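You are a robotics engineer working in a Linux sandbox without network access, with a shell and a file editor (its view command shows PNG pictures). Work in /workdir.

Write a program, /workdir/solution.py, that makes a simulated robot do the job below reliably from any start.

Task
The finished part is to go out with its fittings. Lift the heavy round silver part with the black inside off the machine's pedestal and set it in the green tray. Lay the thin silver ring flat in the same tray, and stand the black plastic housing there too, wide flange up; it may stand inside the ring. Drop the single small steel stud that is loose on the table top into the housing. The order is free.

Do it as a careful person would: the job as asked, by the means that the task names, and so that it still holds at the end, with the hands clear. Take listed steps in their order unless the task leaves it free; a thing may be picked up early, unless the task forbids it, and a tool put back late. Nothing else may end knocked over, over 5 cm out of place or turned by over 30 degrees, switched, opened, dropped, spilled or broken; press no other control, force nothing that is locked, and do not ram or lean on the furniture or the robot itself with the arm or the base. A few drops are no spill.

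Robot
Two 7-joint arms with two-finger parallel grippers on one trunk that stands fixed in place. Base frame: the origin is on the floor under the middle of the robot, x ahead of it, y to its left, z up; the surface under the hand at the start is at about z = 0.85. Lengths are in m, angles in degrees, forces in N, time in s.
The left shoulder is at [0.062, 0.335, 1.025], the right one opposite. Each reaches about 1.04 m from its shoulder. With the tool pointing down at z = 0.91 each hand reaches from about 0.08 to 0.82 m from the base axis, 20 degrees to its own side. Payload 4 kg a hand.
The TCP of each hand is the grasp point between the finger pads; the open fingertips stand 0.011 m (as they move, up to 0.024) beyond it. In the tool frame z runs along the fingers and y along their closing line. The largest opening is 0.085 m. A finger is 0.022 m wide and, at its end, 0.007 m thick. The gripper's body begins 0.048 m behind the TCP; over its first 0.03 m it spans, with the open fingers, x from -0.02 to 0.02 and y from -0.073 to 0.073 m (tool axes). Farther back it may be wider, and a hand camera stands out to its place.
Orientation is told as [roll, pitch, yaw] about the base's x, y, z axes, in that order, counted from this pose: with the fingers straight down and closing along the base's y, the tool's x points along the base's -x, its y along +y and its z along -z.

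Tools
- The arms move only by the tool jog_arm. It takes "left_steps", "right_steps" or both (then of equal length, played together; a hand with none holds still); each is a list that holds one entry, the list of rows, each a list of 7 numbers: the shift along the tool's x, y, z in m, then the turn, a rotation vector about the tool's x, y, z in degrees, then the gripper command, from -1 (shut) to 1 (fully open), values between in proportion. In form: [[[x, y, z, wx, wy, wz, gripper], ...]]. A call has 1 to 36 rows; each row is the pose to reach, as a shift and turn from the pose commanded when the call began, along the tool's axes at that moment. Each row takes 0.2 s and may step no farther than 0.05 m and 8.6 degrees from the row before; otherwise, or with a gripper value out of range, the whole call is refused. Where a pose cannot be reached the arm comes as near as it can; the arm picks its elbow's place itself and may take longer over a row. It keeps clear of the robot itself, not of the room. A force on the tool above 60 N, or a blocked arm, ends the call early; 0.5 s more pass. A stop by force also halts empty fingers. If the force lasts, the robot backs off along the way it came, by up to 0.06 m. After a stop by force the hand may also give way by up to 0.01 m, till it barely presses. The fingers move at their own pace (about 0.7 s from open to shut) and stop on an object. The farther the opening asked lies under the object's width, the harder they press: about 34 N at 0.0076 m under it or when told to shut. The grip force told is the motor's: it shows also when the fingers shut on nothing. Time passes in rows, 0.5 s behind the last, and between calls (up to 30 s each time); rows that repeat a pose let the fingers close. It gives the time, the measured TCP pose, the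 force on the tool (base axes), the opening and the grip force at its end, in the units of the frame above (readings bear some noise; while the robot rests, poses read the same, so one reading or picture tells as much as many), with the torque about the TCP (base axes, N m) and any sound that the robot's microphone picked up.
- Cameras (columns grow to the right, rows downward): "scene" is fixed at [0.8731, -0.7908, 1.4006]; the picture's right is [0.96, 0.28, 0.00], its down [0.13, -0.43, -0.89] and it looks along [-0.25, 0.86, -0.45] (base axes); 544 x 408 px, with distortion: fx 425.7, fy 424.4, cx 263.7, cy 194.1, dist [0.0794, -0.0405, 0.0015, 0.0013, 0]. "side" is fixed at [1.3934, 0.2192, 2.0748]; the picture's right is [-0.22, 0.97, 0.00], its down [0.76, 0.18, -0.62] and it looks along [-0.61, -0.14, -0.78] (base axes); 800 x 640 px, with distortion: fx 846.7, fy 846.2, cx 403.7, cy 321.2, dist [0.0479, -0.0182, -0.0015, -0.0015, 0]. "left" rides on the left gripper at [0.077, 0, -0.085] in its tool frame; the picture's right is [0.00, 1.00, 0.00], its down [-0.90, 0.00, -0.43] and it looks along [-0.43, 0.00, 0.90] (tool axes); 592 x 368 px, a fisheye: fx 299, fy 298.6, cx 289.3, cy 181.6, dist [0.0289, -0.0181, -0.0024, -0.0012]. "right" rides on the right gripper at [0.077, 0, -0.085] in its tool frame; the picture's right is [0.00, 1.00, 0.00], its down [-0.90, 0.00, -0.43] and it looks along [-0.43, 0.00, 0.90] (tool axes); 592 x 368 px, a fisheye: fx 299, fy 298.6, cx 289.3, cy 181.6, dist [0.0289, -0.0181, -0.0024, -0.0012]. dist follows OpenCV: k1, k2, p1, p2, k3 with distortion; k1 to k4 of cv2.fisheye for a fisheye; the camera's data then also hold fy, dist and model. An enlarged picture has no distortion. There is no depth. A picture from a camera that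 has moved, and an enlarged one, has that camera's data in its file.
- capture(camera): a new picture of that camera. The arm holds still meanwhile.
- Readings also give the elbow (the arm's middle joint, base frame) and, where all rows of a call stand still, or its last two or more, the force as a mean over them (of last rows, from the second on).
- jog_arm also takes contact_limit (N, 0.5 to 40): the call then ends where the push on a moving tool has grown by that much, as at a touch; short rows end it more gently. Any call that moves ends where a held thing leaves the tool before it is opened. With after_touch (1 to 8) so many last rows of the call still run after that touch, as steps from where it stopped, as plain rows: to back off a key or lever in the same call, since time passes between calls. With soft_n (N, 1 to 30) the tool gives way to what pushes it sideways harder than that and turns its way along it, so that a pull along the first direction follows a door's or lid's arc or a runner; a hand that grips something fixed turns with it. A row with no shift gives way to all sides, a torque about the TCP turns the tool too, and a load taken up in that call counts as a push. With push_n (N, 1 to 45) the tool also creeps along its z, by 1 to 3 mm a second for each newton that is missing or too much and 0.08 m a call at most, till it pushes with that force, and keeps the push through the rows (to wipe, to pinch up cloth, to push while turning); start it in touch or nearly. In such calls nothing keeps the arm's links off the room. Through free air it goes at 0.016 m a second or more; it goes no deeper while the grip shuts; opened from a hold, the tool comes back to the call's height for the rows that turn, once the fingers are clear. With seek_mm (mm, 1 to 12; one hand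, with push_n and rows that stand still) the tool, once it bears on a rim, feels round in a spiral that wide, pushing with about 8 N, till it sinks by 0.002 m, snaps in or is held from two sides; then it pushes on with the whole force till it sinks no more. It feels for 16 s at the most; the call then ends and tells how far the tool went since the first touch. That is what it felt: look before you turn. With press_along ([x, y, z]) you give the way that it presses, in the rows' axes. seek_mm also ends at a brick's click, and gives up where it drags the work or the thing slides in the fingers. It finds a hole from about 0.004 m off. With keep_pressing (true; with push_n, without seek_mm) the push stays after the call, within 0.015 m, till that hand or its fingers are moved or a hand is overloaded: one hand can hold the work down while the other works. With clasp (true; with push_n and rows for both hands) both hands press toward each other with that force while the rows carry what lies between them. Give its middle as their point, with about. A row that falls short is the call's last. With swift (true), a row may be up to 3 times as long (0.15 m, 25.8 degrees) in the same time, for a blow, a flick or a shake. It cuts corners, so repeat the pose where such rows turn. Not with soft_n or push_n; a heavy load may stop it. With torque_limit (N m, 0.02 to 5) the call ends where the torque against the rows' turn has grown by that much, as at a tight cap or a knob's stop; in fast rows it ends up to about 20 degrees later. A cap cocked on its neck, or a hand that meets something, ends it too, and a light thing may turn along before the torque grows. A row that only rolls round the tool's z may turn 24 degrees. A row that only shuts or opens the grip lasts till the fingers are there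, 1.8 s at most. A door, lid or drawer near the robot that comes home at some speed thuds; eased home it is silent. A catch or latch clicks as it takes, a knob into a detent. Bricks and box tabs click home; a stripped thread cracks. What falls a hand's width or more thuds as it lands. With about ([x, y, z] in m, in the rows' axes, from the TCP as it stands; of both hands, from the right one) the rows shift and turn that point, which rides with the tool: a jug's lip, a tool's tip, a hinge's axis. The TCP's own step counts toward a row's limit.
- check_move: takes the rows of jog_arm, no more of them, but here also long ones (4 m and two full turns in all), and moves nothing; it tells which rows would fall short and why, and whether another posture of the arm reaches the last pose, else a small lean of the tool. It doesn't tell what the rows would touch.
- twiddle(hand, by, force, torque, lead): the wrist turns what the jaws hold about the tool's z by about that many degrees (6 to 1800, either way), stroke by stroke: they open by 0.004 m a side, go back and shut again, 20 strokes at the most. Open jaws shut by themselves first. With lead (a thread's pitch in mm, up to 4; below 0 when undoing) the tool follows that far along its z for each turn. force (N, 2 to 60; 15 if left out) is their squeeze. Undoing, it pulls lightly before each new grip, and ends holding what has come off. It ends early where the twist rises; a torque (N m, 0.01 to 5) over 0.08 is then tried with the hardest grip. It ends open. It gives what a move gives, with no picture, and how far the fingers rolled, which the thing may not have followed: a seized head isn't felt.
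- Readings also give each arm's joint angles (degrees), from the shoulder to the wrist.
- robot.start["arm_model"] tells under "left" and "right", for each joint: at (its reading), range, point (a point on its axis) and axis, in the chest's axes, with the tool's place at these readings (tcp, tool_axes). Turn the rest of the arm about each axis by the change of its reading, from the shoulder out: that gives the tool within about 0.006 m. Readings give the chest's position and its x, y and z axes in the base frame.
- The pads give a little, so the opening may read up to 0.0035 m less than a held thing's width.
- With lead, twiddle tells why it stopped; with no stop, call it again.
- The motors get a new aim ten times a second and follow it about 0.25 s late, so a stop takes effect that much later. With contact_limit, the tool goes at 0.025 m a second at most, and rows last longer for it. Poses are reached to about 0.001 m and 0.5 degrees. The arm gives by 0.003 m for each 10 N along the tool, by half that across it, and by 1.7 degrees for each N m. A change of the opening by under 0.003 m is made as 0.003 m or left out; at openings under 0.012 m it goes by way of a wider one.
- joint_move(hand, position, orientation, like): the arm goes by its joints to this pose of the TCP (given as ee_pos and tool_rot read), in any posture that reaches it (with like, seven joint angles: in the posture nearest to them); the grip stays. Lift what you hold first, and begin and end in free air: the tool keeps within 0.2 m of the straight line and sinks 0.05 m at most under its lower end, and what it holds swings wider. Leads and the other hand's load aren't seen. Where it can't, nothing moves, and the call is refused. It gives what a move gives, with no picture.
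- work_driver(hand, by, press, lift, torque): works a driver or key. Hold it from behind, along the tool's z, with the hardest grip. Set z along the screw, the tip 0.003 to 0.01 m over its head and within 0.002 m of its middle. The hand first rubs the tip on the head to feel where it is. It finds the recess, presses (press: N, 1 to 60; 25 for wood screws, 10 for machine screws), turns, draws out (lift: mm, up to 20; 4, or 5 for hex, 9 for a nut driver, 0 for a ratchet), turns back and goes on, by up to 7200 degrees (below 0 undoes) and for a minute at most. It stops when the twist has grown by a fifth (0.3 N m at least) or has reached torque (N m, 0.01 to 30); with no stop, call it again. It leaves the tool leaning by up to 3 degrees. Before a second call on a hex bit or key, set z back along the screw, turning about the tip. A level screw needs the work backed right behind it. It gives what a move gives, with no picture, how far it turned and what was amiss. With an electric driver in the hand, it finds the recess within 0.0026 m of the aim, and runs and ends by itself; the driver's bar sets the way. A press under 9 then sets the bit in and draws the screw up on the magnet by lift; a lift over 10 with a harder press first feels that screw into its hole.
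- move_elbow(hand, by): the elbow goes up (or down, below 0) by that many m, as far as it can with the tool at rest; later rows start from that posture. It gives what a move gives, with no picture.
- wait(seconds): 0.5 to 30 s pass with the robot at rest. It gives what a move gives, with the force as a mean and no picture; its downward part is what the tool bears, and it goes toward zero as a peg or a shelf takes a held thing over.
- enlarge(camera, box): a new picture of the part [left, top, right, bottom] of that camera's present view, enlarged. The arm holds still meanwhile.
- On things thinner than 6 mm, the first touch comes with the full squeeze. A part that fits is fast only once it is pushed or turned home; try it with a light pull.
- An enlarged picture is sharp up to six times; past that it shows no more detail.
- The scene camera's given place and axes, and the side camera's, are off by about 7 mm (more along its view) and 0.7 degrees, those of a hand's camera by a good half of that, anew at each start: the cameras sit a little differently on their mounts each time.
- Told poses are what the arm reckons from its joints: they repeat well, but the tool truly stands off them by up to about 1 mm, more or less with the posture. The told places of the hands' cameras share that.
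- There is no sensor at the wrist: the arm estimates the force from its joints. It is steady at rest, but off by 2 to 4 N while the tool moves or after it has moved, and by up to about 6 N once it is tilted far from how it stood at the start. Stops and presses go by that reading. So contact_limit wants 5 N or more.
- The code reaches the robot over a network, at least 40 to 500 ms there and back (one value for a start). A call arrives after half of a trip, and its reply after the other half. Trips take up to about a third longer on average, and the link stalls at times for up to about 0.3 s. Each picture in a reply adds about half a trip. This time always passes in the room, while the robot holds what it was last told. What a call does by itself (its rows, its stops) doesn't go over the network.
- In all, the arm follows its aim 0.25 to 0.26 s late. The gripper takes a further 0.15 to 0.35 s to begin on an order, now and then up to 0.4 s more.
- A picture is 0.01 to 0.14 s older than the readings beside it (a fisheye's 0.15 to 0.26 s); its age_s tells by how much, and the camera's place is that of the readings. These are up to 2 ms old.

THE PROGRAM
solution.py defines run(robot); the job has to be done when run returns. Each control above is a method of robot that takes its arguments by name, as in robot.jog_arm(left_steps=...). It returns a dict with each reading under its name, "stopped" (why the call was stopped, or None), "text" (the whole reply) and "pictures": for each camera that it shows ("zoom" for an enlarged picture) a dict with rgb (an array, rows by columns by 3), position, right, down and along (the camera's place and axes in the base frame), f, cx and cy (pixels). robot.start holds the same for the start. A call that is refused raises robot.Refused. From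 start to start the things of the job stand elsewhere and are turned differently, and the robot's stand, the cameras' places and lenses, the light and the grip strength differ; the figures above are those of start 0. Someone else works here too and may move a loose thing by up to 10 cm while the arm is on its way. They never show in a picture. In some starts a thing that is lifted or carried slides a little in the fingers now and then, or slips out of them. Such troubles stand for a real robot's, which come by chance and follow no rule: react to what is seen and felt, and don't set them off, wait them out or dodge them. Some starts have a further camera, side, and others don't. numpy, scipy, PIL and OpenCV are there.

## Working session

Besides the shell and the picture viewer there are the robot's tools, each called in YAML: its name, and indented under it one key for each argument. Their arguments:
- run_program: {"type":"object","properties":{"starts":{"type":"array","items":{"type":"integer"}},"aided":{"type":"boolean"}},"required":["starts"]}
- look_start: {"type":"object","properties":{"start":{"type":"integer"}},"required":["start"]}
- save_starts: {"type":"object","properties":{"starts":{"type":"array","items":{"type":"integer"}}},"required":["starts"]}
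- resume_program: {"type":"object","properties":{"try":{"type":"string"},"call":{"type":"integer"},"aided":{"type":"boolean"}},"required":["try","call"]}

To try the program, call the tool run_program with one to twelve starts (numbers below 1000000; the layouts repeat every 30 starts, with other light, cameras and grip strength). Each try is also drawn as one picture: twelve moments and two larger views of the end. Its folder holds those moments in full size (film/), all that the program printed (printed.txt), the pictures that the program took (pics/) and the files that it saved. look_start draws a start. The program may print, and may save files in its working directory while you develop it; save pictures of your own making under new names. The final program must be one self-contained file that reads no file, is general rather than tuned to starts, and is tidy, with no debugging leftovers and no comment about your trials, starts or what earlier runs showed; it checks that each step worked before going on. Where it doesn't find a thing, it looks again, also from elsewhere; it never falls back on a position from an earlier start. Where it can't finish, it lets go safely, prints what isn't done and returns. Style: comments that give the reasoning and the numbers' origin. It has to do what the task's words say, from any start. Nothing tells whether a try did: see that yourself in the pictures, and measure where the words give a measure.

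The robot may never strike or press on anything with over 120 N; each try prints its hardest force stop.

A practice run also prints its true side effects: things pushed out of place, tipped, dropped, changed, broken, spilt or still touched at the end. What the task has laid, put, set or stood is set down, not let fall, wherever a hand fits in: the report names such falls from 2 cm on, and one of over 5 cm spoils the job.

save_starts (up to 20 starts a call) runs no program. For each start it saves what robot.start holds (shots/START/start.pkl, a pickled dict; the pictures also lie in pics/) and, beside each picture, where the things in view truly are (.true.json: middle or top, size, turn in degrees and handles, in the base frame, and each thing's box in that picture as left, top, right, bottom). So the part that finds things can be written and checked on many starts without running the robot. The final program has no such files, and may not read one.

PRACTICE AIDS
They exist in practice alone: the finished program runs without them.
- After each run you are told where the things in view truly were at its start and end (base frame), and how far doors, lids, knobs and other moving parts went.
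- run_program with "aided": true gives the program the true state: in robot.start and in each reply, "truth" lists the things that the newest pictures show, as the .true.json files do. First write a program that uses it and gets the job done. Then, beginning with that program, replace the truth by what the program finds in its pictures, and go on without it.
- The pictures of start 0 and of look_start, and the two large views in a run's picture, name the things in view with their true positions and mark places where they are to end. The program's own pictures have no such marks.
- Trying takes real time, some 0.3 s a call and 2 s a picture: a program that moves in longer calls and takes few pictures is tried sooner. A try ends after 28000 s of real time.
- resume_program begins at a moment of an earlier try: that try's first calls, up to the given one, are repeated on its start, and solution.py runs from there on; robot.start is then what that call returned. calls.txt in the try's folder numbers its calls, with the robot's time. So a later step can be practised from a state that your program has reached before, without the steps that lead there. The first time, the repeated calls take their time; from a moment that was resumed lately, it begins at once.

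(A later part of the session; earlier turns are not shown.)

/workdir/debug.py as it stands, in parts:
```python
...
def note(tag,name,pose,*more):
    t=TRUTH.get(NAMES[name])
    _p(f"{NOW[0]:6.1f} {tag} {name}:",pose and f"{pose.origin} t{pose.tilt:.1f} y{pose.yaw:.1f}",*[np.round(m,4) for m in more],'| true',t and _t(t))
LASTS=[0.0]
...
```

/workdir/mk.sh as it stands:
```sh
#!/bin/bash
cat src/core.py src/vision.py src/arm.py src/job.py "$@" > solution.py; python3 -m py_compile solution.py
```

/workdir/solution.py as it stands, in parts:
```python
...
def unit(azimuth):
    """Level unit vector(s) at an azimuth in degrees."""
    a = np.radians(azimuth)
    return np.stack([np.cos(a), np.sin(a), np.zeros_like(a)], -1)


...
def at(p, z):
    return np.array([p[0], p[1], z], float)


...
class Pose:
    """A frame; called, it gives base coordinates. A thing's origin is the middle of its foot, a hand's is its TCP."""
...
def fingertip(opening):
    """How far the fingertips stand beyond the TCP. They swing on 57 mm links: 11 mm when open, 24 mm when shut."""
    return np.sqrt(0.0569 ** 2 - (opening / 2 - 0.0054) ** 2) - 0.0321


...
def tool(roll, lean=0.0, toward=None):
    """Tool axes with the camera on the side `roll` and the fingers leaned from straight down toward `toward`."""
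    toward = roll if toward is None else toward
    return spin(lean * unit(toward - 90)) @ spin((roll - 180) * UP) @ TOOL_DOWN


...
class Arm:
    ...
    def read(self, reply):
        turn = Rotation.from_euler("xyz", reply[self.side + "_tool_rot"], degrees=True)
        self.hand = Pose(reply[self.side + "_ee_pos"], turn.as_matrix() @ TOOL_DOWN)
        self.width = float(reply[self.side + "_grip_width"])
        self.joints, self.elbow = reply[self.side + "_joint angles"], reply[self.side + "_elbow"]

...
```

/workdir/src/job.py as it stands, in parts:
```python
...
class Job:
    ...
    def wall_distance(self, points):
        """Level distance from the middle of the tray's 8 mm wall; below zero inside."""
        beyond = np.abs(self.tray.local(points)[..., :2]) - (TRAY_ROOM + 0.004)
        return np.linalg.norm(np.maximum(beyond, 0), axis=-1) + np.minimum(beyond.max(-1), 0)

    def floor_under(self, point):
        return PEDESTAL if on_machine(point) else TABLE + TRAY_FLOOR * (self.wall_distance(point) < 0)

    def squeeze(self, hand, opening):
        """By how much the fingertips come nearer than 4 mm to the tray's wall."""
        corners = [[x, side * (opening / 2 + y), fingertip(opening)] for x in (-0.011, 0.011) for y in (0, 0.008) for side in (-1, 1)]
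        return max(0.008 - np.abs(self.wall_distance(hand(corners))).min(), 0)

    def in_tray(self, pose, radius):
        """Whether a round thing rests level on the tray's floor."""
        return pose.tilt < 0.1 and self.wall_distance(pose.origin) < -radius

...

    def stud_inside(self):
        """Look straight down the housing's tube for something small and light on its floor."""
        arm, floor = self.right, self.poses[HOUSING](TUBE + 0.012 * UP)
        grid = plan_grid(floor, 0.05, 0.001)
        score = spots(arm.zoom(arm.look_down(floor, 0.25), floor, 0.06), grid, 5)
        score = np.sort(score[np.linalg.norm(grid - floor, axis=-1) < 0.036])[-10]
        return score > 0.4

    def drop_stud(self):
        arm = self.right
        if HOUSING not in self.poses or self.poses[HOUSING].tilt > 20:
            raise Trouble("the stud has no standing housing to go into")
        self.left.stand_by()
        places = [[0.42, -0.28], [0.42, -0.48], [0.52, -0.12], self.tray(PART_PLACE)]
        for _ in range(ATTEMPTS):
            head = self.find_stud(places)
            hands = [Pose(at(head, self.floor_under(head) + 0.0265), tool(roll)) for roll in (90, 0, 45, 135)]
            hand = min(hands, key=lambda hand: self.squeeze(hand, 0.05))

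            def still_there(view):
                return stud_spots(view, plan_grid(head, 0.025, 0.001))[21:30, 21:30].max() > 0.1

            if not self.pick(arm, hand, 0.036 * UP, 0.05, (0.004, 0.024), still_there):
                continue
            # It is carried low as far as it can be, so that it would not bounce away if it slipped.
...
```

```bash
cd /workdir && cat src/core.py src/vision.py
```

```text
from collections import namedtuple

import cv2
import numpy as np
from scipy.optimize import least_squares
from scipy.spatial.transform import Rotation

UP = np.array([0.0, 0.0, 1.0])
TABLE = 0.85


class Trouble(Exception):
    """A step that cannot be finished."""


# ---------------------------------------------------------------------------------------------------- geometry

def unit(azimuth):
    """Level unit vector(s) at an azimuth in degrees."""
    a = np.radians(azimuth)
    return np.stack([np.cos(a), np.sin(a), np.zeros_like(a)], -1)


def azimuth_of(v):
    return float(np.degrees(np.arctan2(v[1], v[0])))


def wrap(angle, period=360.0):
    return (angle + period / 2) % period - period / 2


def spin(degrees):
    """Rotation matrix of a rotation vector in degrees."""
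    return Rotation.from_rotvec(np.radians(degrees)).as_matrix()


def at(p, z):
    return np.array([p[0], p[1], z], float)


def apart(p, q):
    """Level distance."""
    return float(np.hypot(p[0] - q[0], p[1] - q[1]))


class Pose:
    """A frame; called, it gives base coordinates. A thing's origin is the middle of its foot, a hand's is its TCP."""

    def __init__(self, origin, axes):
        self.origin, self.axes = np.array(origin, float), axes
        self.tilt = float(np.degrees(np.arccos(np.clip(axes[2, 2], -1, 1))))
        self.yaw = azimuth_of(axes[:, 0])

    def __call__(self, local):
        return self.origin + np.asarray(local) @ self.axes.T

    def local(self, points):
        return (points - self.origin) @ self.axes

    def __matmul__(self, inner):
        return Pose(self(inner.origin), self.axes @ inner.axes)

    def inverse(self):
        return Pose(self.local(np.zeros(3)), self.axes.T)

    def nudged(self, change):
        return Pose(self.origin + change[:3], spin(change[3:]) @ self.axes)

    def moved_to(self, origin):
        return Pose(origin, self.axes)

    def raised(self, by):
        return Pose(self.origin + by * UP, self.axes)


def upright(origin, yaw=0.0):
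    return Pose(origin, spin(yaw * UP))


# ---------------------------------------------------------------------------------------------------- pictures

CAMERA_AT = np.array([0.077, 0.0, -0.085])  # hand camera in tool axes
CAMERA_SLANT = 25.5                         # degrees that it looks toward the fingers
CAMERA_AXES = spin([0, -CAMERA_SLANT, 0]) @ spin([0, 0, 90])
FULL_OPENING = 0.085


def fingertip(opening):
    """How far the fingertips stand beyond the TCP. They swing on 57 mm links: 11 mm when open, 24 mm when shut."""
    return np.sqrt(0.0569 ** 2 - (opening / 2 - 0.0054) ** 2) - 0.0321


class View:
    """A hand camera's picture. `mount` corrects the told camera pose: shift (m) and turn (degrees), camera axes."""

    def __init__(self, picture, mount, opening):
        self.picture, self.opening = picture, opening
        self.focal = np.array([picture["f"], picture.get("fy", picture["f"])], float)
        self.middle = np.array([picture["cx"], picture["cy"]], float)
        self.fisheye = picture["dist"] if picture.get("model") == "fisheye" else None
        self.rgb = cv2.GaussianBlur(np.asarray(picture["rgb"], np.float32), (0, 0), 0.8)
        red, green, blue = np.moveaxis(self.rgb, -1, 0)
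        # Steps in the logarithm do not depend on the light. Red leaves out the tray's green and the blue lamp.
        light = np.log(0.7 * red + 0.3 * green + 8)
        self.images = {"light": light,
                       "steel": light - 2 * np.maximum(green - np.maximum(red, blue), 0) / (green + 8),
                       "green": (green - (red + blue) / 2) / (np.median(green) + 8),
                       "yellow": (np.minimum(red, green) - blue) / (np.maximum(red, green) + 30)}
        self.set_mount(mount)

    def set_mount(self, mount):
        told = np.array([self.picture[axis] for axis in ("right", "down", "along")], float)
        self.mount = mount
        self.position = np.array(self.picture["position"], float) + mount[:3] @ told
        self.axes = spin(mount[3:]) @ told

    def local(self, points):
        return (points - self.position) @ self.axes.T

    def project(self, points):
        q = self.local(points)
        if self.fisheye is None:
            scale = 1 / np.maximum(q[..., 2], 1e-3)
        else:
            r = np.maximum(np.hypot(q[..., 0], q[..., 1]), 1e-9)
            angle = np.minimum(np.arctan2(r, q[..., 2]), 1.4)
            scale = angle * np.polyval([*self.fisheye[::-1], 1.0], angle ** 2) / r
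        return self.middle + self.focal * q[..., :2] * scale[..., None]

    def behind_gripper(self, points):
        """Whether the line of sight meets a finger (22 mm wide, spreading out behind its tip) or the palm."""
        sight = self.local(points) @ CAMERA_AXES.T
        hidden = np.zeros(sight.shape[:-1], bool)
        for side in (0.015, 0.0, -0.015):
            share = (side - CAMERA_AT[0]) / np.minimum(sight[..., 0], -1e-6)
            out = np.abs(share * sight[..., 1]) - self.opening / 2
            back = fingertip(self.opening) + 0.005 - CAMERA_AT[2] - share * sight[..., 2]
            hidden |= (share < 1) & (back > 0) & (out < 0.012 + 0.5 * back) & ((out > -0.005) | (back > 0.055))
        return hidden

    def sample(self, image, points):
        """Values of one of `images` at points (rows x columns x 3); NaN where they are not in sight."""
        values = cv2.remap(self.images[image], self.project(points).astype(np.float32), None, cv2.INTER_LINEAR,
                           borderValue=np.nan)
        return np.where(self.behind_gripper(points), np.float32("nan"), values)


# ---------------------------------------------------------------------------------------------------- outlines
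# An outline is an array of rows: a point, the way to the lighter (greener) side of the edge, the edge's tangent, and
# the side from which it shows. That matters for a wall: seen from outside, its foot is the edge and not its top.

def circle(radius, count, lighter, seen_from=0, height=0.0):
    """`lighter` and `seen_from` are 1 for outside, -1 for inside."""
    around = np.arange(count) * 360 / count
    return np.hstack([radius * unit(around) + height * UP, lighter * unit(around), unit(around + 90), seen_from * unit(around)])


def line(start, end, count, seen_from=0):
    """The lighter side is on the left of the way from start to end; `seen_from` is 1 for that side."""
    along = np.subtract(end, start) / np.linalg.norm(np.subtract(end, start))
    left = unit(azimuth_of(along) + 90)
    return np.hstack([np.linspace(start, end, count), np.tile([*left, *along, *seen_from * left], (count, 1))])


def placed(outlines, pose):
    """Outlines that are given in the frame `pose`, joined into one."""
    return (np.vstack(outlines).reshape(-1, 3) @ pose.axes.T).reshape(-1, 12) + np.r_[pose.origin, np.zeros(9)]


def facing(outline, pose, view):
    return ((pose.local(view.position) - outline[:, :3]) * outline[:, 9:]).sum(1) >= 0


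def turned(yaw):
    return upright(np.zeros(3), yaw)


class Shape:
    """How a thing looks. `outline` is searched for on a grid of `cell` at each of `turns`; `details` tell the turn
    of a round thing. Both are given in the frame `face`, which stands at `middle` and slants down toward x.
    An edge counts as seen within `slack`; `shows` is the share of the edges that can be seen at one time.
    `tips` are the slants of the face, with the heights of its middle, that it may have once it has fallen over."""

    def __init__(self, name, middle, outline, cell, details=(), slant=0.0, turns=(0,), tips=(), slack=0.002, shows=1.0,
                 image="light"):
        self.name, self.cell, self.turns, self.tips = name, cell, turns, tips
        self.slack, self.shows, self.image = slack, shows, image
        self.middle = np.array(middle, float)
        self.face = Pose(middle, spin([0, slant, 0]))
        self.outline, self.whole = placed(outline, self.face), placed([*outline, *details], self.face)
        self.details = self.whole[len(self.outline):]
        self.radius = np.hypot(*self.whole[:, :2].T).max()

    def standing(self, foot):
        return [upright(foot, yaw) for yaw in self.turns]

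    def tipped(self, foot, slant, height):
        """Poses with about that slant of the face, toward any side."""
        return [upright(foot + height * UP, side) @ Pose(np.zeros(3), spin([0, slant + more, 0])) @ self.face.inverse()
                for side in range(0, 360, 10) for more in (-5, 0, 5)]


# The sizes were measured in calibrated pictures of the things.
TRAY_FLOOR, TRAY_RIM = 0.004, 0.024
TRAY_ROOM = np.array([0.172, 0.092])  # half the inner length and width
TRAY = Shape("green tray", TRAY_RIM * UP, cell=0.005, turns=range(0, 180, 4), slack=0.001, image="green",
             outline=[placed([line([along, out, 0], [-along, out, 0], count, 1)], turned(yaw + half))
                      for yaw, along, out, count in ((0, 0.16, 0.1004, 40), (90, 0.08, 0.1804, 20)) for half in (0, 180)])

# The ring: the inner edge of its shiny bead, and the sides of its three upright tabs.
RING_TABS = np.array([28.0, 141.0, -128.5])
TAB = [line([0.080, -0.0065, 0.009], [0.0825, -0.0065, 0.014], 4), line([0.0825, 0.0065, 0.014], [0.080, 0.0065, 0.009], 4)]
RING = Shape("ring", 0.016 * UP, [circle(0.0745, 72, 1)], cell=0.002, details=[placed(TAB, turned(tab)) for tab in RING_TABS])
RING_ARC = Shape("ring", RING.middle, [circle(0.0745, 144, 1)[48:97]], cell=0.002)  # the third of it toward -x

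# The housing: the rim of its slanting flange, 3 mm wide and 19 mm deep, the bore 11 mm under the rim, and on the rim
# a lug and four clips. The tube that it stands on is 9 mm off the bore.
LUG_SIDE, TUBE = 138, np.array([-0.007, 0.005, 0])
LUG = [line([0.074, 0.0105, 0], [0.084, 0.006, 0], 6), line([0.0858, 0.004, 0], [0.0858, -0.004, 0], 4),
       line([0.084, -0.006, 0], [0.074, -0.0105, 0], 6)]
CLIP = [line([0.0685, 0.006, 0], [0.067, 0.006, 0], 2), line([0.066, 0.004, 0], [0.066, -0.004, 0], 4),
        line([0.067, -0.006, 0], [0.0685, -0.006, 0], 2)]
HOUSING = Shape("housing", [0.0028, 0, 0.083], cell=0.0025, slant=14.9, turns=range(0, 360, 30), slack=0.0012, shows=0.82,
                tips=[(40, 0.07), (55, 0.072), (70, 0.075)],
                outline=[circle(0.069, 48, 1, -1), circle(0.072, 48, 1, -1), circle(0.072, 48, 1, 1, -0.019),
                         circle(0.0405, 72, 1, 0, -0.011)],
                details=[placed(LUG, turned(LUG_SIDE))] + [placed(CLIP, turned(side)) for side in (18.5, 73.5, 213, 248)])

# The part: the bright cap on its hub, the inside of its rim, and six brass inserts, one between each two spokes.
PART = Shape("round part", 0.0507 * UP, [circle(0.0075, 36, -1), circle(0.065, 36, 1, 0, 0.0093)],
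             cell=0.0015, slack=0.0015, tips=[(15, 0.066), (30, 0.08), (45, 0.089), (60, 0.09)],
             details=[placed([circle(0.0027, 8, -1)], upright(0.0626 * unit(a) - 0.0027 * UP)) for a in range(0, 360, 60)])

# How far a fit may take a pose: shifts in m, turns in degrees.
SHIFTED = np.array([0.02, 0.02, 0, 0, 0, 0])
TURNED = np.array([0.02, 0.02, 0, 0, 0, 10])
TILTED = np.array([0.02, 0.02, 0.02, 10, 10, 0])
FREE = np.array([0.02, 0.02, 0.02, 10, 10, 2])
MOUNT = np.array([0.003, 0.003, 0.007, 0.4, 0.4, 0.4])  # the stated scatter of a hand camera on its mount

Edges = namedtuple("Edges", "in_sight step offset plane")
EDGE_STEP = 0.05  # a 5 % step within 1.5 mm stands clear of the grain


def swung(pose, pivot, angles):
    """The pose turned about a point by each pair of angles about the two level axes."""
    return [Pose(pivot, spin([x, y, 0])) @ pose.moved_to(pose.origin - pivot) for x in angles for y in angles]


def plan_grid(middle, radius, cell):
    steps = np.arange(-radius, radius + cell / 2, cell)
    return middle + np.stack([*np.meshgrid(steps, steps, indexing="ij"), np.zeros((len(steps),) * 2)], -1)


def peaks(score, count):
    """Indices of the highest local maxima."""
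    tops = np.argwhere(score >= cv2.dilate(score, np.ones((9, 9), np.uint8)))
    return [tuple(top) for top in tops[np.argsort(-score[tuple(tops.T)])[:count]]]


def search(view, shape, guesses, radius, count=1):
    """The likeliest poses among `guesses`, each shifted level by up to `radius`: those where the picture, redrawn from
    above at the height of each outline point, slopes the way that the outline says."""
    base = guesses[0].origin
    points, lighter, tangents, _ = np.split(np.array([placed([shape.outline], guess) for guess in guesses]), 4, -1)
    across = np.cross(tangents, points - view.position)
    across = np.float32(across * np.sign((across * lighter).sum(-1, keepdims=True)))[..., :2]
    across /= np.linalg.norm(across, axis=-1, keepdims=True) + 1e-9
    cells = np.round((points - base) / [shape.cell, shape.cell, 0.004]).astype(int)
    margin = np.abs(cells[..., :2]).max() + 2
    grid = plan_grid(base, radius + margin * shape.cell, shape.cell)
    size = len(grid) - 2 * margin
    slopes = {}
    for layer in np.unique(cells[..., 2]):
        slope = np.gradient(cv2.GaussianBlur(view.sample(shape.image, grid + 0.004 * layer * UP), (5, 5), 1))
        slopes[layer] = np.nan_to_num(slope / (np.hypot(*slope) + 0.04))  # a glare counts no more than a plain edge
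    scores = np.zeros((len(guesses), size, size), np.float32)
    for score, rows, ways in zip(scores, cells + [margin, margin, 0], across):
        for (i, j, layer), (x, y) in zip(rows.tolist(), ways):
            score += x * slopes[layer][0, i:i + size, j:j + size] + y * slopes[layer][1, i:i + size, j:j + size]
    tops = [(guesses[scores[:, i, j].argmax()], grid[i + margin, j + margin]) for i, j in peaks(scores.max(0), count)]
    return [guess.moved_to(guess.origin + spot - base) for guess, spot in tops]


def trace(view, shape, outline, pose, reach):
    """The strongest edge within `reach` of each outline point; `plane` is the normal of the plane of sight through it."""
    points, normals, tangents = pose(outline[:, :3]), outline[:, 3:6] @ pose.axes.T, outline[:, 6:9] @ pose.axes.T
    offsets = np.arange(-reach - 0.00075, reach + 0.0008, 0.00025)
    profile = view.sample(shape.image, points[:, None] + offsets[:, None] * normals[:, None])
    rise = profile[:, 6:] - profile[:, :-6]
    in_sight = np.isfinite(rise).all(1) & facing(outline, pose, view)
    rise = np.where(in_sight[:, None], rise, 0)
    weight = np.maximum(rise - 0.7 * rise.max(1, keepdims=True), 0) + 1e-9
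    offset = weight @ offsets[3:-3] / weight.sum(1)
    plane = np.cross(points + offset[:, None] * normals - view.position, tangents) @ view.axes.T
    return Edges(in_sight, rise.max(1), offset, plane / np.linalg.norm(plane, axis=1, keepdims=True))


def fit(views, shape, outline, start, spread, reaches=(0.006, 0.003, 0.002), calibrate=False):
    """Move a pose, and with `calibrate` the views' mount, till the outline lies on the pictures' edges."""

    def misses(change, edges, scale):
        points = start.nudged(change[:6] * spread)(outline[:, :3])
        for view in views if calibrate else ():
            view.set_mount(change[6:] * MOUNT)
        return np.concatenate([change] + [(view.local(points) * e.plane).sum(1)[e.step > EDGE_STEP] / scale
                                          for view, e in zip(views, edges)])

    change = np.zeros(12 if calibrate else 6)
    for reach in reaches:
        edges = [trace(view, shape, outline, start.nudged(change[:6] * spread), reach) for view in views]
        change = least_squares(misses, change, loss="cauchy", args=(edges, max(reach / 5, shape.slack / 3)), max_nfev=15).x
        misses(change, edges, 1.0)
    return start.nudged(change[:6] * spread)


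def support(views, shape, pose):
    """The share of the outline in sight that lies on an edge, in the worst view. A third is taken to be in sight."""
    shares = []
    for view in views:
        e = trace(view, shape, shape.whole, pose, shape.slack + 0.001)
        shares.append(np.sum((e.step > EDGE_STEP) & (np.abs(e.offset) < shape.slack)) / max(e.in_sight.sum(), len(e.step) / 3))
    return min(shares) / shape.shows


def refine(views, shape, pose, spread):
    """Fit a round thing: first its outline, then the turn at which its details show best, then all together."""
    pose = fit(views, shape, shape.outline, pose, spread)
    turns = [shape.face @ turned(yaw) @ shape.face.inverse() for yaw in range(0, 360, 2)]
    copies = np.vstack([placed([shape.details], turn) for turn in turns])
    steps = sum(np.clip(trace(view, shape, copies, pose, shape.slack).step, 0, 0.3) for view in views)
    pose = pose @ turns[steps.reshape(len(turns), -1).sum(1).argmax()]
    return fit(views, shape, shape.whole, pose, np.maximum(spread, [0, 0, 0, 0, 0, 1]), (0.004, 0.002, 0.002))


def best_fit(views, shape, starts, spread):
    """The best supported of the fits from several starts, each at several turns, and its support."""
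    poses = [refine(views, shape, pose @ turned(yaw), spread) for pose in starts for yaw in shape.turns[::2]]
    return max(((pose, support(views, shape, pose)) for pose in poses), key=lambda pair: pair[1])


def spots(view, grid, size):
    """By how much a spot of `size` mm on a 1 mm grid is lighter and less green than all that lies 13 mm about it."""
    steel = view.sample("steel", grid)
    inner, outer = (cv2.GaussianBlur(steel, (width, width), width / 4) for width in (size, 5))
    about = [np.roll(outer, np.round(13 * way[:2]).astype(int), (0, 1)) for way in unit(np.arange(0, 360, 22.5))]
    return np.nan_to_num(inner - np.sort(about, 0)[-2])


def stud_spots(view, grid):
    """Spots on something much darker than the table, as the machine's bolts are, do not count."""
    light = view.sample("light", grid)
    return spots(view, grid, 11) * (cv2.medianBlur(np.uint8(np.nan_to_num(light) > np.nanmedian(light) - 0.4), 35) > 0)
```

```bash
cd /workdir && cat pq.sh pr.sh; ./pq.sh 051_start35 | cut -c1-230 | head -120
```

```text
#!/bin/bash
# pq.sh NNN_startS : notes only, with stops
./pr.sh $1 | grep -v "^ *[0-9.]* #.*\] \[[-0-9, ]*\]$" | sed 's/| true None//; s/ g[0-9.]* F\[[^]]*\]//' | cut -c1-170
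#!/bin/bash
# pr.sh NNN_startS
cut -c1-260 runs/$1/log.txt | sed 's/stopped in row/ST/; s/ (\(left\|right\) hand)//; s/the force on the tool changed by as much as was asked[^[]*/touch /; s/; the commanded[^[]*/ /; s/   */ /g' | grep -v " jm "
 20.8 calibrated green tray: [0.3988 0.0009 0.85 ] t0.0 y90.3 [-0.0045 -0.0028 -0.0169 -0.0979 0.1703 0.206 ] 1.0 | true [0.399,0.000,0.862] t0 y-90.0
 49.4 calibrated green tray: [0.3988 0.0006 0.85 ] t0.0 y90.0 [ 0.0016 0.0001 -0.001 -0.2827 -0.4265 -0.1734] 1.0 | true [0.399,0.000,0.862] t0 y-90.0
 56.5 sighting ring: [ 0.6262 -0.2482 0.8539] t2.0 y174.5 0.9792 | true [0.628,-0.250,0.865] t0 y175.0
 66.7 measured ring: [ 0.6261 -0.2496 0.8499] t1.5 y174.9 0.8958 | true [0.628,-0.250,0.865] t0 y175.0
 76.3 unmoved ring: [ 0.6248 -0.2492 0.85 ] t0.0 y174.9 0.87 0.0015 | true [0.628,-0.250,0.865] t0 y175.0
 88.6 #60 r [ 0.5533 -0.2803 0.8994] [0.1, 0.1, -67.0] w0.0036 ST 8: touch [-3, 34, -14, 89, 9, 58, 100]
 99.3 sighting ring: [ 0.6277 -0.2484 0.8527] t3.7 y175.2 0.9792 | true [0.629,-0.249,0.865] t0 y175.0
 108.5 measured ring: [ 0.6269 -0.2489 0.85 ] t1.1 y175.1 0.8958 | true [0.629,-0.249,0.865] t0 y175.0
 118.9 unmoved ring: [ 0.6257 -0.2486 0.85 ] t0.0 y175.1 0.93 0.0013 | true [0.629,-0.249,0.865] t0 y175.0
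 128.2 droop ring: [ 0.5692 -0.2481 0.896 ] t0.0 y-178.6 -0.0 0.0096 | true [0.570,-0.251,0.912] t1 y-180.0
 130.7 droop ring: [ 0.539 -0.2479 0.896 ] t0.0 y-175.5 0.0 0.0096 | true [0.539,-0.250,0.913] t2 y-177.0
 133.4 droop ring: [ 0.5086 -0.2459 0.896 ] t0.0 y-172.4 0.0 0.0096 | true [0.509,-0.250,0.912] t1 y-174.0
 136.0 droop ring: [ 0.476 -0.2479 0.896 ] t0.0 y-169.2 -0.0 0.0096 | true [0.479,-0.250,0.912] t1 y-171.0
 138.4 droop ring: [ 0.4473 -0.2462 0.896 ] t0.0 y-166.1 0.0 0.0096 | true [0.448,-0.250,0.912] t1 y-167.0
 140.8 droop ring: [ 0.4163 -0.2466 0.896 ] t0.0 y-163.0 0.0 0.0096 | true [0.417,-0.250,0.913] t1 y-164.0
 143.0 droop ring: [ 0.4008 -0.2468 0.8958] t4.2 y-161.4 0.0002 0.0096 | true [0.402,-0.250,0.913] t2 y-163.0
 145.4 droop ring: [ 0.3991 -0.2182 0.896 ] t0.0 y-159.3 -0.0 0.0096 | true [0.402,-0.219,0.912] t1 y-160.0
 148.1 droop ring: [ 0.4014 -0.1857 0.896 ] t0.0 y-157.2 0.0 0.0096 | true [0.402,-0.189,0.913] t1 y-158.0
 150.5 droop ring: [ 0.4035 -0.1533 0.8952] t4.2 y-155.0 0.0008 0.0096 | true [0.403,-0.158,0.913] t1 y-156.0
 152.9 droop ring: [ 0.3996 -0.127 0.896 ] t0.0 y-152.9 0.0 0.0096 | true [0.403,-0.128,0.912] t1 y-154.0
 155.4 droop ring: [ 0.4017 -0.0948 0.896 ] t0.0 y-150.8 0.0 0.0096 | true [0.403,-0.098,0.912] t1 y-152.0
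 157.8 droop ring: [ 0.4037 -0.0646 0.896 ] t0.0 y-148.7 -0.0 0.0096 | true [0.403,-0.067,0.912] t1 y-150.0
 160.2 droop ring: [ 0.4016 -0.0366 0.896 ] t0.0 y-146.5 0.0 0.0096 | true [0.403,-0.037,0.912] t1 y-148.0
 162.7 droop ring: [ 0.4015 -0.0046 0.896 ] t0.0 y-144.4 -0.0 0.0096 | true [0.403,-0.007,0.912] t1 y-145.0
 165.1 droop ring: [0.4013 0.0252 0.896 ] t0.0 y-142.3 0.0 0.0096 | true [0.403,0.023,0.912] t1 y-143.0
 167.7 droop ring: [0.3991 0.053 0.896 ] t0.0 y-140.2 0.0 0.0096 | true [0.402,0.053,0.911] t1 y-141.0
 170.1 droop ring: [0.4008 0.0806 0.8974] t3.0 y-138.0 -0.0014 0.0096 | true [0.403,0.082,0.912] t1 y-139.0
 187.2 sighting ring: [0.4047 0.0832 0.8586] t1.9 y-139.7 0.9688 | true [0.403,0.083,0.869] t0 y-139.0
 196.4 measured ring: [0.4036 0.0831 0.8544] t1.0 y-139.8 0.8646 | true [0.403,0.083,0.869] t0 y-139.0
 219.3 sighting housing: [0.3678 0.3521 0.8498] t3.2 y-43.1 0.8619 | true [0.368,0.355,0.900] t0 y-86.0
 230.3 measured housing: [0.3664 0.3473 0.8516] t0.6 y-42.6 1.0388 | true [0.368,0.355,0.900] t0 y-86.0
 243.8 unmoved housing: [0.3659 0.3476 0.85 ] t0.0 y-42.6 1.01 0.0004 | true [0.368,0.355,0.900] t0 y-86.0
 265.3 in hand housing: [0.401 0.0872 0.8949] t1.9 y-43.9 1.0486 [ 0.0002 -0.0019 -0.0009] | true [0.401,0.094,0.945] t1 y-87.0
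 281.0 sighting housing: [0.4035 0.0919 0.8542] t4.0 y-45.3 0.8011 | true [0.401,0.095,0.904] t0 y-88.0
 292.4 measured housing: [0.4004 0.0875 0.8559] t1.3 y-45.1 0.9711 | true [0.401,0.095,0.904] t0 y-88.0
 332.7 stud stud: [ 0.275 -0.227 0.866] t0.0 y0.0 [ 0.273 -0.226 0.862] | true [0.276,-0.227,0.860] t0 y-45.0
=== drop stud at [0.3984 0.0096 1.0004]
 356.9 inside stud: None 0.0 | true [0.408,-0.144,0.860] t79 y123.0
 369.1 stud stud: [ 0.4054 -0.1465 0.866 ] t0.0 y0.0 [ 0.4054 -0.1495 0.862 ] | true [0.408,-0.144,0.860] t79 y123.0
 380.6 #272 r [ 0.4032 -0.117 0.9097] [-0.1, -0.2, -90.0] w0.0 ST 5: the held thing left the tool [22, 23, -13, 106, 6, 52, 52]
 385.9 inside stud: None 0.0 | true [0.417,-0.168,0.864] t180 y-79.0
 398.7 stud stud: [ 0.4162 -0.165 0.87 ] t0.0 y0.0 [ 0.4162 -0.167 0.862 ] | true [0.417,-0.168,0.864] t180 y-79.0
 419.1 unmoved housing: [0.3996 0.0927 0.854 ] t0.0 y-45.1 0.07 0.004 | true [0.384,0.382,0.921] t19 y-88.0
 430.3 #305 r [ 0.4156 -0.166 0.886 ] [-0.7, 0.1, -179.8] w0.0133 ST 9: touch [24, 23, 0, 111, -1, 46, -23]
 454.2 sighting housing: [0.4036 0.1241 0.8543] t4.2 y-45.0 0.7901 | true [0.402,0.126,0.904] t0 y-88.0
 465.7 measured housing: [0.402 0.1177 0.8564] t2.1 y-44.8 0.9937 | true [0.402,0.126,0.904] t0 y-88.0
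 507.2 stud stud: [ 0.4182 -0.16 0.874 ] t0.0 y0.0 [ 0.4182 -0.165 0.862 ] | true [0.418,-0.162,0.864] t180 y-72.0
 527.8 unmoved housing: [0.3978 0.1206 0.854 ] t0.0 y-44.8 0.13 0.0017 | true [0.382,0.414,0.921] t19 y-88.0
 539.0 #357 r [ 0.4179 -0.1605 0.8869] [-0.8, 0.1, -179.9] w0.0133 ST 8: touch [35, 23, 13, 111, -8, 47, -17]
 565.2 sighting housing: [0.4034 0.1295 0.8549] t4.1 y-45.0 0.8507 | true [0.401,0.132,0.904] t0 y-88.0
 576.3 measured housing: [0.4 0.1244 0.8556] t0.5 y-44.5 1.0388 | true [0.401,0.132,0.904] t0 y-88.0
 613.3 stud stud: [ 0.4182 -0.154 0.874 ] t0.0 y0.0 [ 0.4192 -0.158 0.862 ] | true [0.418,-0.155,0.864] t180 y-72.0
 621.6 #399 r [ 0.4182 -0.1545 0.895 ] [0.1, -0.1, -90.1] w0.0504 ST 8: touch [26, 23, 1, 109, 0, 48, 64]
 635.1 stud stud: [ 0.4172 -0.154 0.872 ] t0.0 y0.0 [ 0.4192 -0.158 0.862 ] | true [0.418,-0.155,0.864] t180 y-72.0
 643.4 #418 r [ 0.4177 -0.1533 0.8948] [-0.3, -0.1, -89.8] w0.0504 ST 8: touch [26, 23, 0, 108, 0, 49, 64]
 656.9 stud stud: [ 0.4182 -0.154 0.874 ] t0.0 y0.0 [ 0.4192 -0.157 0.862 ] | true [0.418,-0.155,0.864] t180 y-72.0
 665.3 #437 r [ 0.4181 -0.1542 0.8948] [0.2, 0.2, -90.3] w0.0504 ST 8: touch [25, 23, -1, 109, 0, 48, 64]
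 678.8 stud stud: [ 0.4182 -0.152 0.868 ] t0.0 y0.0 [ 0.4192 -0.158 0.862 ] | true [0.418,-0.155,0.864] t180 y-72.0
 687.1 #456 r [ 0.4181 -0.1519 0.8947] [0.0, -0.1, -89.9] w0.0504 ST 7: touch [26, 23, -1, 108, 1, 49, 63]
 700.6 stud stud: [ 0.4182 -0.152 0.87 ] t0.0 y0.0 [ 0.4192 -0.157 0.862 ] | true [0.418,-0.155,0.864] t180 y-72.0
 708.9 #475 r [ 0.4181 -0.1525 0.8948] [0.0, 0.1, -90.0] w0.0504 ST 8: touch [25, 23, -2, 108, 1, 48, 63]
 722.4 stud stud: [ 0.4182 -0.154 0.874 ] t0.0 y0.0 [ 0.4182 -0.157 0.862 ] | true [0.418,-0.155,0.864] t180 y-72.0
 730.6 #494 r [ 0.4184 -0.1535 0.8947] [0.1, -0.1, -90.1] w0.0504 ST 8: touch [24, 23, -2, 108, 1, 48, 63]
```

```bash
cd /workdir && python3 - <<'E'
import re
p='src/job.py'; s=open(p).read()
old=s[s.index('    def squeeze('):s.index('    def in_tray(')]
new='''    def squeeze(self, hand, opening):
        """By how much the fingertips come nearer than 4 mm to the tray's wall. One that is beyond it would grip it."""
        corners = [[x, side * (opening / 2 + y), fingertip(opening)] for x in (-0.011, 0.011) for y in (0, 0.008) for side in (-1, 1)]
        return max(0.008 - np.min(np.sign(self.wall_distance(hand.origin)) * self.wall_distance(hand(corners))), 0)

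'''
s=s.replace(old,new)
old=s[s.index('            hands = [Pose(at(head, self.floor_under(head) + 0.0265)'):s.index('            def still_there(view):')]
new='''            hand = self.stud_grip(head)

'''
s=s.replace(old,new)
s=s.replace('''    def stud_inside(self):''','''    def stud_grip(self, head):
        """The shut fingertips end 2.5 mm over the surface. Beside the tray's wall the pads take it off their middle."""
        hands = [Pose(at(head, self.floor_under(head) + 0.0265) + aside * unit(roll), tool(roll))
                 for aside in (0, 0.004, -0.004, 0.007, -0.007) for roll in self.tray.yaw + np.array([0, -90, -45, 45])]
        return min(hands, key=lambda hand: self.squeeze(hand, 0.05))

    def stud_inside(self):''')
open(p,'w').write(s)
p='debug.py'; s=open(p).read()
s=s.replace("*[np.round(m,4) for m in more]","*[np.round(np.asarray(m,float),4) for m in more]")
open(p,'w').write(s)
E
./mk.sh debug.py x16.py; python3 -c "
import solution as s
print(s.fingertip(0))"; grep -n "def drop_stud" -A22 src/job.py; ls runs/051_start35; tail -5 runs/051_start35/calls.txt; grep -n "^27[0-9]\|^28[0-5]" runs/051_start35/calls.txt | cut -c1-150
```

```text
0.02454318140782702
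359:    def drop_stud(self):
360-        arm = self.right
361-        if HOUSING not in self.poses or self.poses[HOUSING].tilt > 20:
362-            raise Trouble("the stud has no standing housing to go into")
363-        self.left.stand_by()
364-        places = [[0.42, -0.28], [0.42, -0.48], [0.52, -0.12], self.tray(PART_PLACE)]
365-        for _ in range(ATTEMPTS):
366-            head = self.find_stud(places)
367-            hand = self.stud_grip(head)
368-
369-            def still_there(view):
370-                return stud_spots(view, plan_grid(head, 0.025, 0.001))[21:30, 21:30].max() > 0.1
371-
372-            if not self.pick(arm, hand, 0.036 * UP, 0.05, (0.004, 0.024), still_there):
373-                continue
374-            # It is carried low as far as it can be, so that it would not bounce away if it slipped.
375-            housing = self.poses[HOUSING]
376-            beside, bore = housing.origin - 0.15 * self.tray.axes[:, 0], housing([0, 0, 0.06] + TUBE / 2)
377-            low = CLEAR_HEIGHT if PART in self.poses else TABLE + 0.06
378-            way = [hand.moved_to(at(point, height)) for point, height in
379-                   ((head, low), (beside, low), (beside, CLEAR_HEIGHT), (bore, CLEAR_HEIGHT))]
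380-            if arm.carry(*way) and unmoved(arm.look(), HOUSING, housing):
381-                if arm.feel(hand.moved_to(at(bore, housing.origin[2] + 0.067)), touch=7) < 0.015:
calls.txt
film
film.png
log.txt
pics
printed.txt
solution.py
496 733.6 s joint_move
497 737.2 s jog_arm
498 738.3 s wait
499 738.4 s capture
500 738.5 s enlarge
270:270 377.5 s jog_arm
271:271 379.3 s jog_arm
272:272 380.6 s jog_arm
273:273 381.8 s jog_arm
274:274 384.8 s jog_arm
275:275 385.9 s wait
276:276 386.0 s capture
277:277 386.2 s enlarge
278:278 388.1 s jog_arm
279:279 389.1 s wait
280:280 389.2 s capture
281:281 391.1 s jog_arm
282:282 391.9 s jog_arm
283:283 392.9 s wait
284:284 393.0 s capture
285:285 393.2 s enlarge
```

run_program:
  starts: [35]
  aided: true

```text
start 35: the program ran to its end; ended at 660 s after 431 calls; force stops 0; side effects: none; picture: runs/052_start35/film.png
truly, at the start (base frame, m): round part middle [0.93, -0.135, 0.992], turned -90.0 degrees; outfeed tray top [0.399, 0.0, 0.854], turned -90.0 degrees; bezel ring middle [0.628, -0.25, 0.865], turned 175.0 degrees; plastic housing middle [0.368, 0.355, 0.9], turned -86.0 degrees; spare stud middle [0.276, -0.227, 0.86], turned -45.0 degrees; outfeed tray middle [0.399, 0.0, 0.862], turned -90.0 degrees
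truly, at the end (base frame, m): round part middle [0.395, -0.087, 0.884], turned -16.0 degrees; outfeed tray top [0.399, 0.0, 0.854], turned -90.0 degrees; bezel ring middle [0.401, 0.083, 0.869], turned -139.0 degrees; plastic housing middle [0.401, 0.096, 0.904], turned -88.0 degrees; spare stud middle [0.395, 0.078, 0.864], turned -40.0 degrees
truly, parts that move: first chain link turns from -4 (shut) to 46 (open) degrees: 1.5 at the start, 1.5 to 2.7 on the way, 2.7 at the end; second chain link turns from -4 (shut) to 46 (open) degrees: -1.7 at the start, -4 to -1.7 on the way, -4 at the end; third chain link turns from -4 (shut) to 46 (open) degrees: 44.4 at the start, 44.4 to 45.5 on the way, 45.5 at the end; eighth chain link turns from -4 (shut) to 46 (open) degrees: 0 at the start, 0 to 0 on the way, 0 at the end; ninth chain link turns from -4 (shut) to 46 (open) degrees: 0 at the start, 0 to 0 on the way, 0 at the end; seventh chain link turns from -4 (shut) to 46 (open) degrees: -0 at the start, -0 to -0 on the way, -0 at the end; fourth chain link turns from -4 (shut) to 46 (open) degrees: 45.6 at the start, 45.6 to 45.6 on the way, 45.6 at the end; tenth chain link turns from -4 (shut) to 46 (open) degrees: 0 at the start, 0 to 0 on the way, 0 at the end
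```

```bash
cd /workdir; ./pq.sh 052_start35 | grep -v droop | tail -28
```

```text
 253.7 measured housing: [0.3664 0.3473 0.8517] t0.8 y-42.6 0.9993 | true [0.368,0.355,0.900] t0 y-86.0
 267.6 unmoved housing: [0.3657 0.3474 0.85 ] t0.0 y-42.6 0.98 0.0003 | true [0.368,0.355,0.900] t0 y-86.0
 288.0 in hand housing: [0.4008 0.0869 0.8944] t1.5 y-44.1 1.0727 [ 0.0003 -0.0023 -0.0011] | true [0.402,0.094,0.944] t1 y-87.0
 303.9 sighting housing: [0.4029 0.0924 0.8543] t3.9 y-45.4 0.7473 | true [0.400,0.096,0.904] t0 y-88.0
 315.2 measured housing: [0.3989 0.0886 0.856 ] t0.2 y-44.6 1.005 | true [0.400,0.096,0.904] t0 y-88.0
 356.0 stud stud: [ 0.276 -0.226 0.868] t0.0 y0.0 [ 0.273 -0.227 0.862] | true [0.276,-0.227,0.860] t0 y-45.0
=== drop stud at [0.3984 0.0093 1.0002]
 380.6 inside stud: None 0.0 | true [0.412,-0.056,0.860] t79 y145.0
 392.5 stud stud: [ 0.4134 -0.0527 0.866 ] t0.0 y0.0 [ 0.4124 -0.0547 0.862 ] | true [0.412,-0.056,0.860] t79 y145.0
 409.1 unmoved housing: [0.3998 0.0898 0.854 ] t0.0 y-44.6 0.67 0.0017 | true [0.401,0.096,0.904] t0 y-88.0
 420.1 inside stud: None 1.0 | true [0.395,0.078,0.864] t78 y-40.0
 426.2 arc ring: [0.4007 0.0789 0.854 ] t0.0 y90.1 1.0 1.0 | true [0.401,0.083,0.869] t0 y-139.0
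 433.5 sighting round part: [ 0.9288 -0.1355 0.9634] t1.5 y132.2 0.825 | true [0.930,-0.135,0.992] t0 y-90.0
 436.4 measured round part: [ 0.9277 -0.1362 0.9637] t1.1 y-47.6 0.8417 | true [0.930,-0.135,0.992] t0 y-90.0
 450.1 #317 r [ 0.9122 -0.1996 1.0128] [0.1, 51.8, 168.3] w0.0304 ST 13: touch [40, 78, 104, 53, -91, 57, 3]
 462.0 sighting round part: [ 0.8858 -0.1475 0.9688] t5.6 y29.9 0.8919 | true [0.884,-0.147,0.994] t6 y-72.0
 464.8 measured round part: [ 0.8856 -0.1478 0.9675] t5.9 y-29.9 0.9279 | true [0.884,-0.147,0.994] t6 y-72.0
=== drop part at [ 0.5468 -0.1337 0.9356]
 502.7 #350 r [ 0.5471 -0.1337 0.9416] [1.0, 28.7, -123.9] w0.0 ST 2: the held thing left the tool [56, 38, 72, 108, -72, 66, 100]
 515.5 sighting round part: [ 0.5502 -0.1309 0.816 ] t1.8 y117.2 0.675 | true [0.549,-0.133,0.894] t11 y-15.0
 531.8 measured round part: [ 0.5449 -0.1316 0.8657] t11.3 y-33.4 0.8 | true [0.549,-0.133,0.894] t11 y-15.0
 539.3 unmoved round part: [ 0.5454 -0.1316 0.8657] t11.3 y-33.4 0.89 0.0004 | true [0.549,-0.133,0.894] t11 y-15.0
 555.3 in hand round part: [ 0.4014 -0.0894 0.8973] t1.7 y-33.3 0.8235 [ 0.0021 -0.0002 0.0011] | true [0.397,-0.088,0.925] t1 y-15.0
 568.7 sighting round part: [ 0.3978 -0.0874 0.8592] t0.8 y26.6 0.8417 | true [0.395,-0.087,0.884] t0 y-16.0
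 577.7 measured round part: [ 0.3972 -0.0866 0.8557] t0.5 y86.5 0.875 | true [0.395,-0.087,0.884] t0 y-16.0
 603.1 sighting housing: [0.4023 0.0926 0.8533] t3.7 y-45.3 0.807 | true [0.401,0.096,0.904] t0 y-88.0
 614.3 measured housing: [0.4004 0.0872 0.8564] t1.6 y-45.2 1.005 | true [0.401,0.096,0.904] t0 y-88.0
 644.7 inside stud: None 1.0 | true [0.395,0.078,0.864] t78 y-40.0
```

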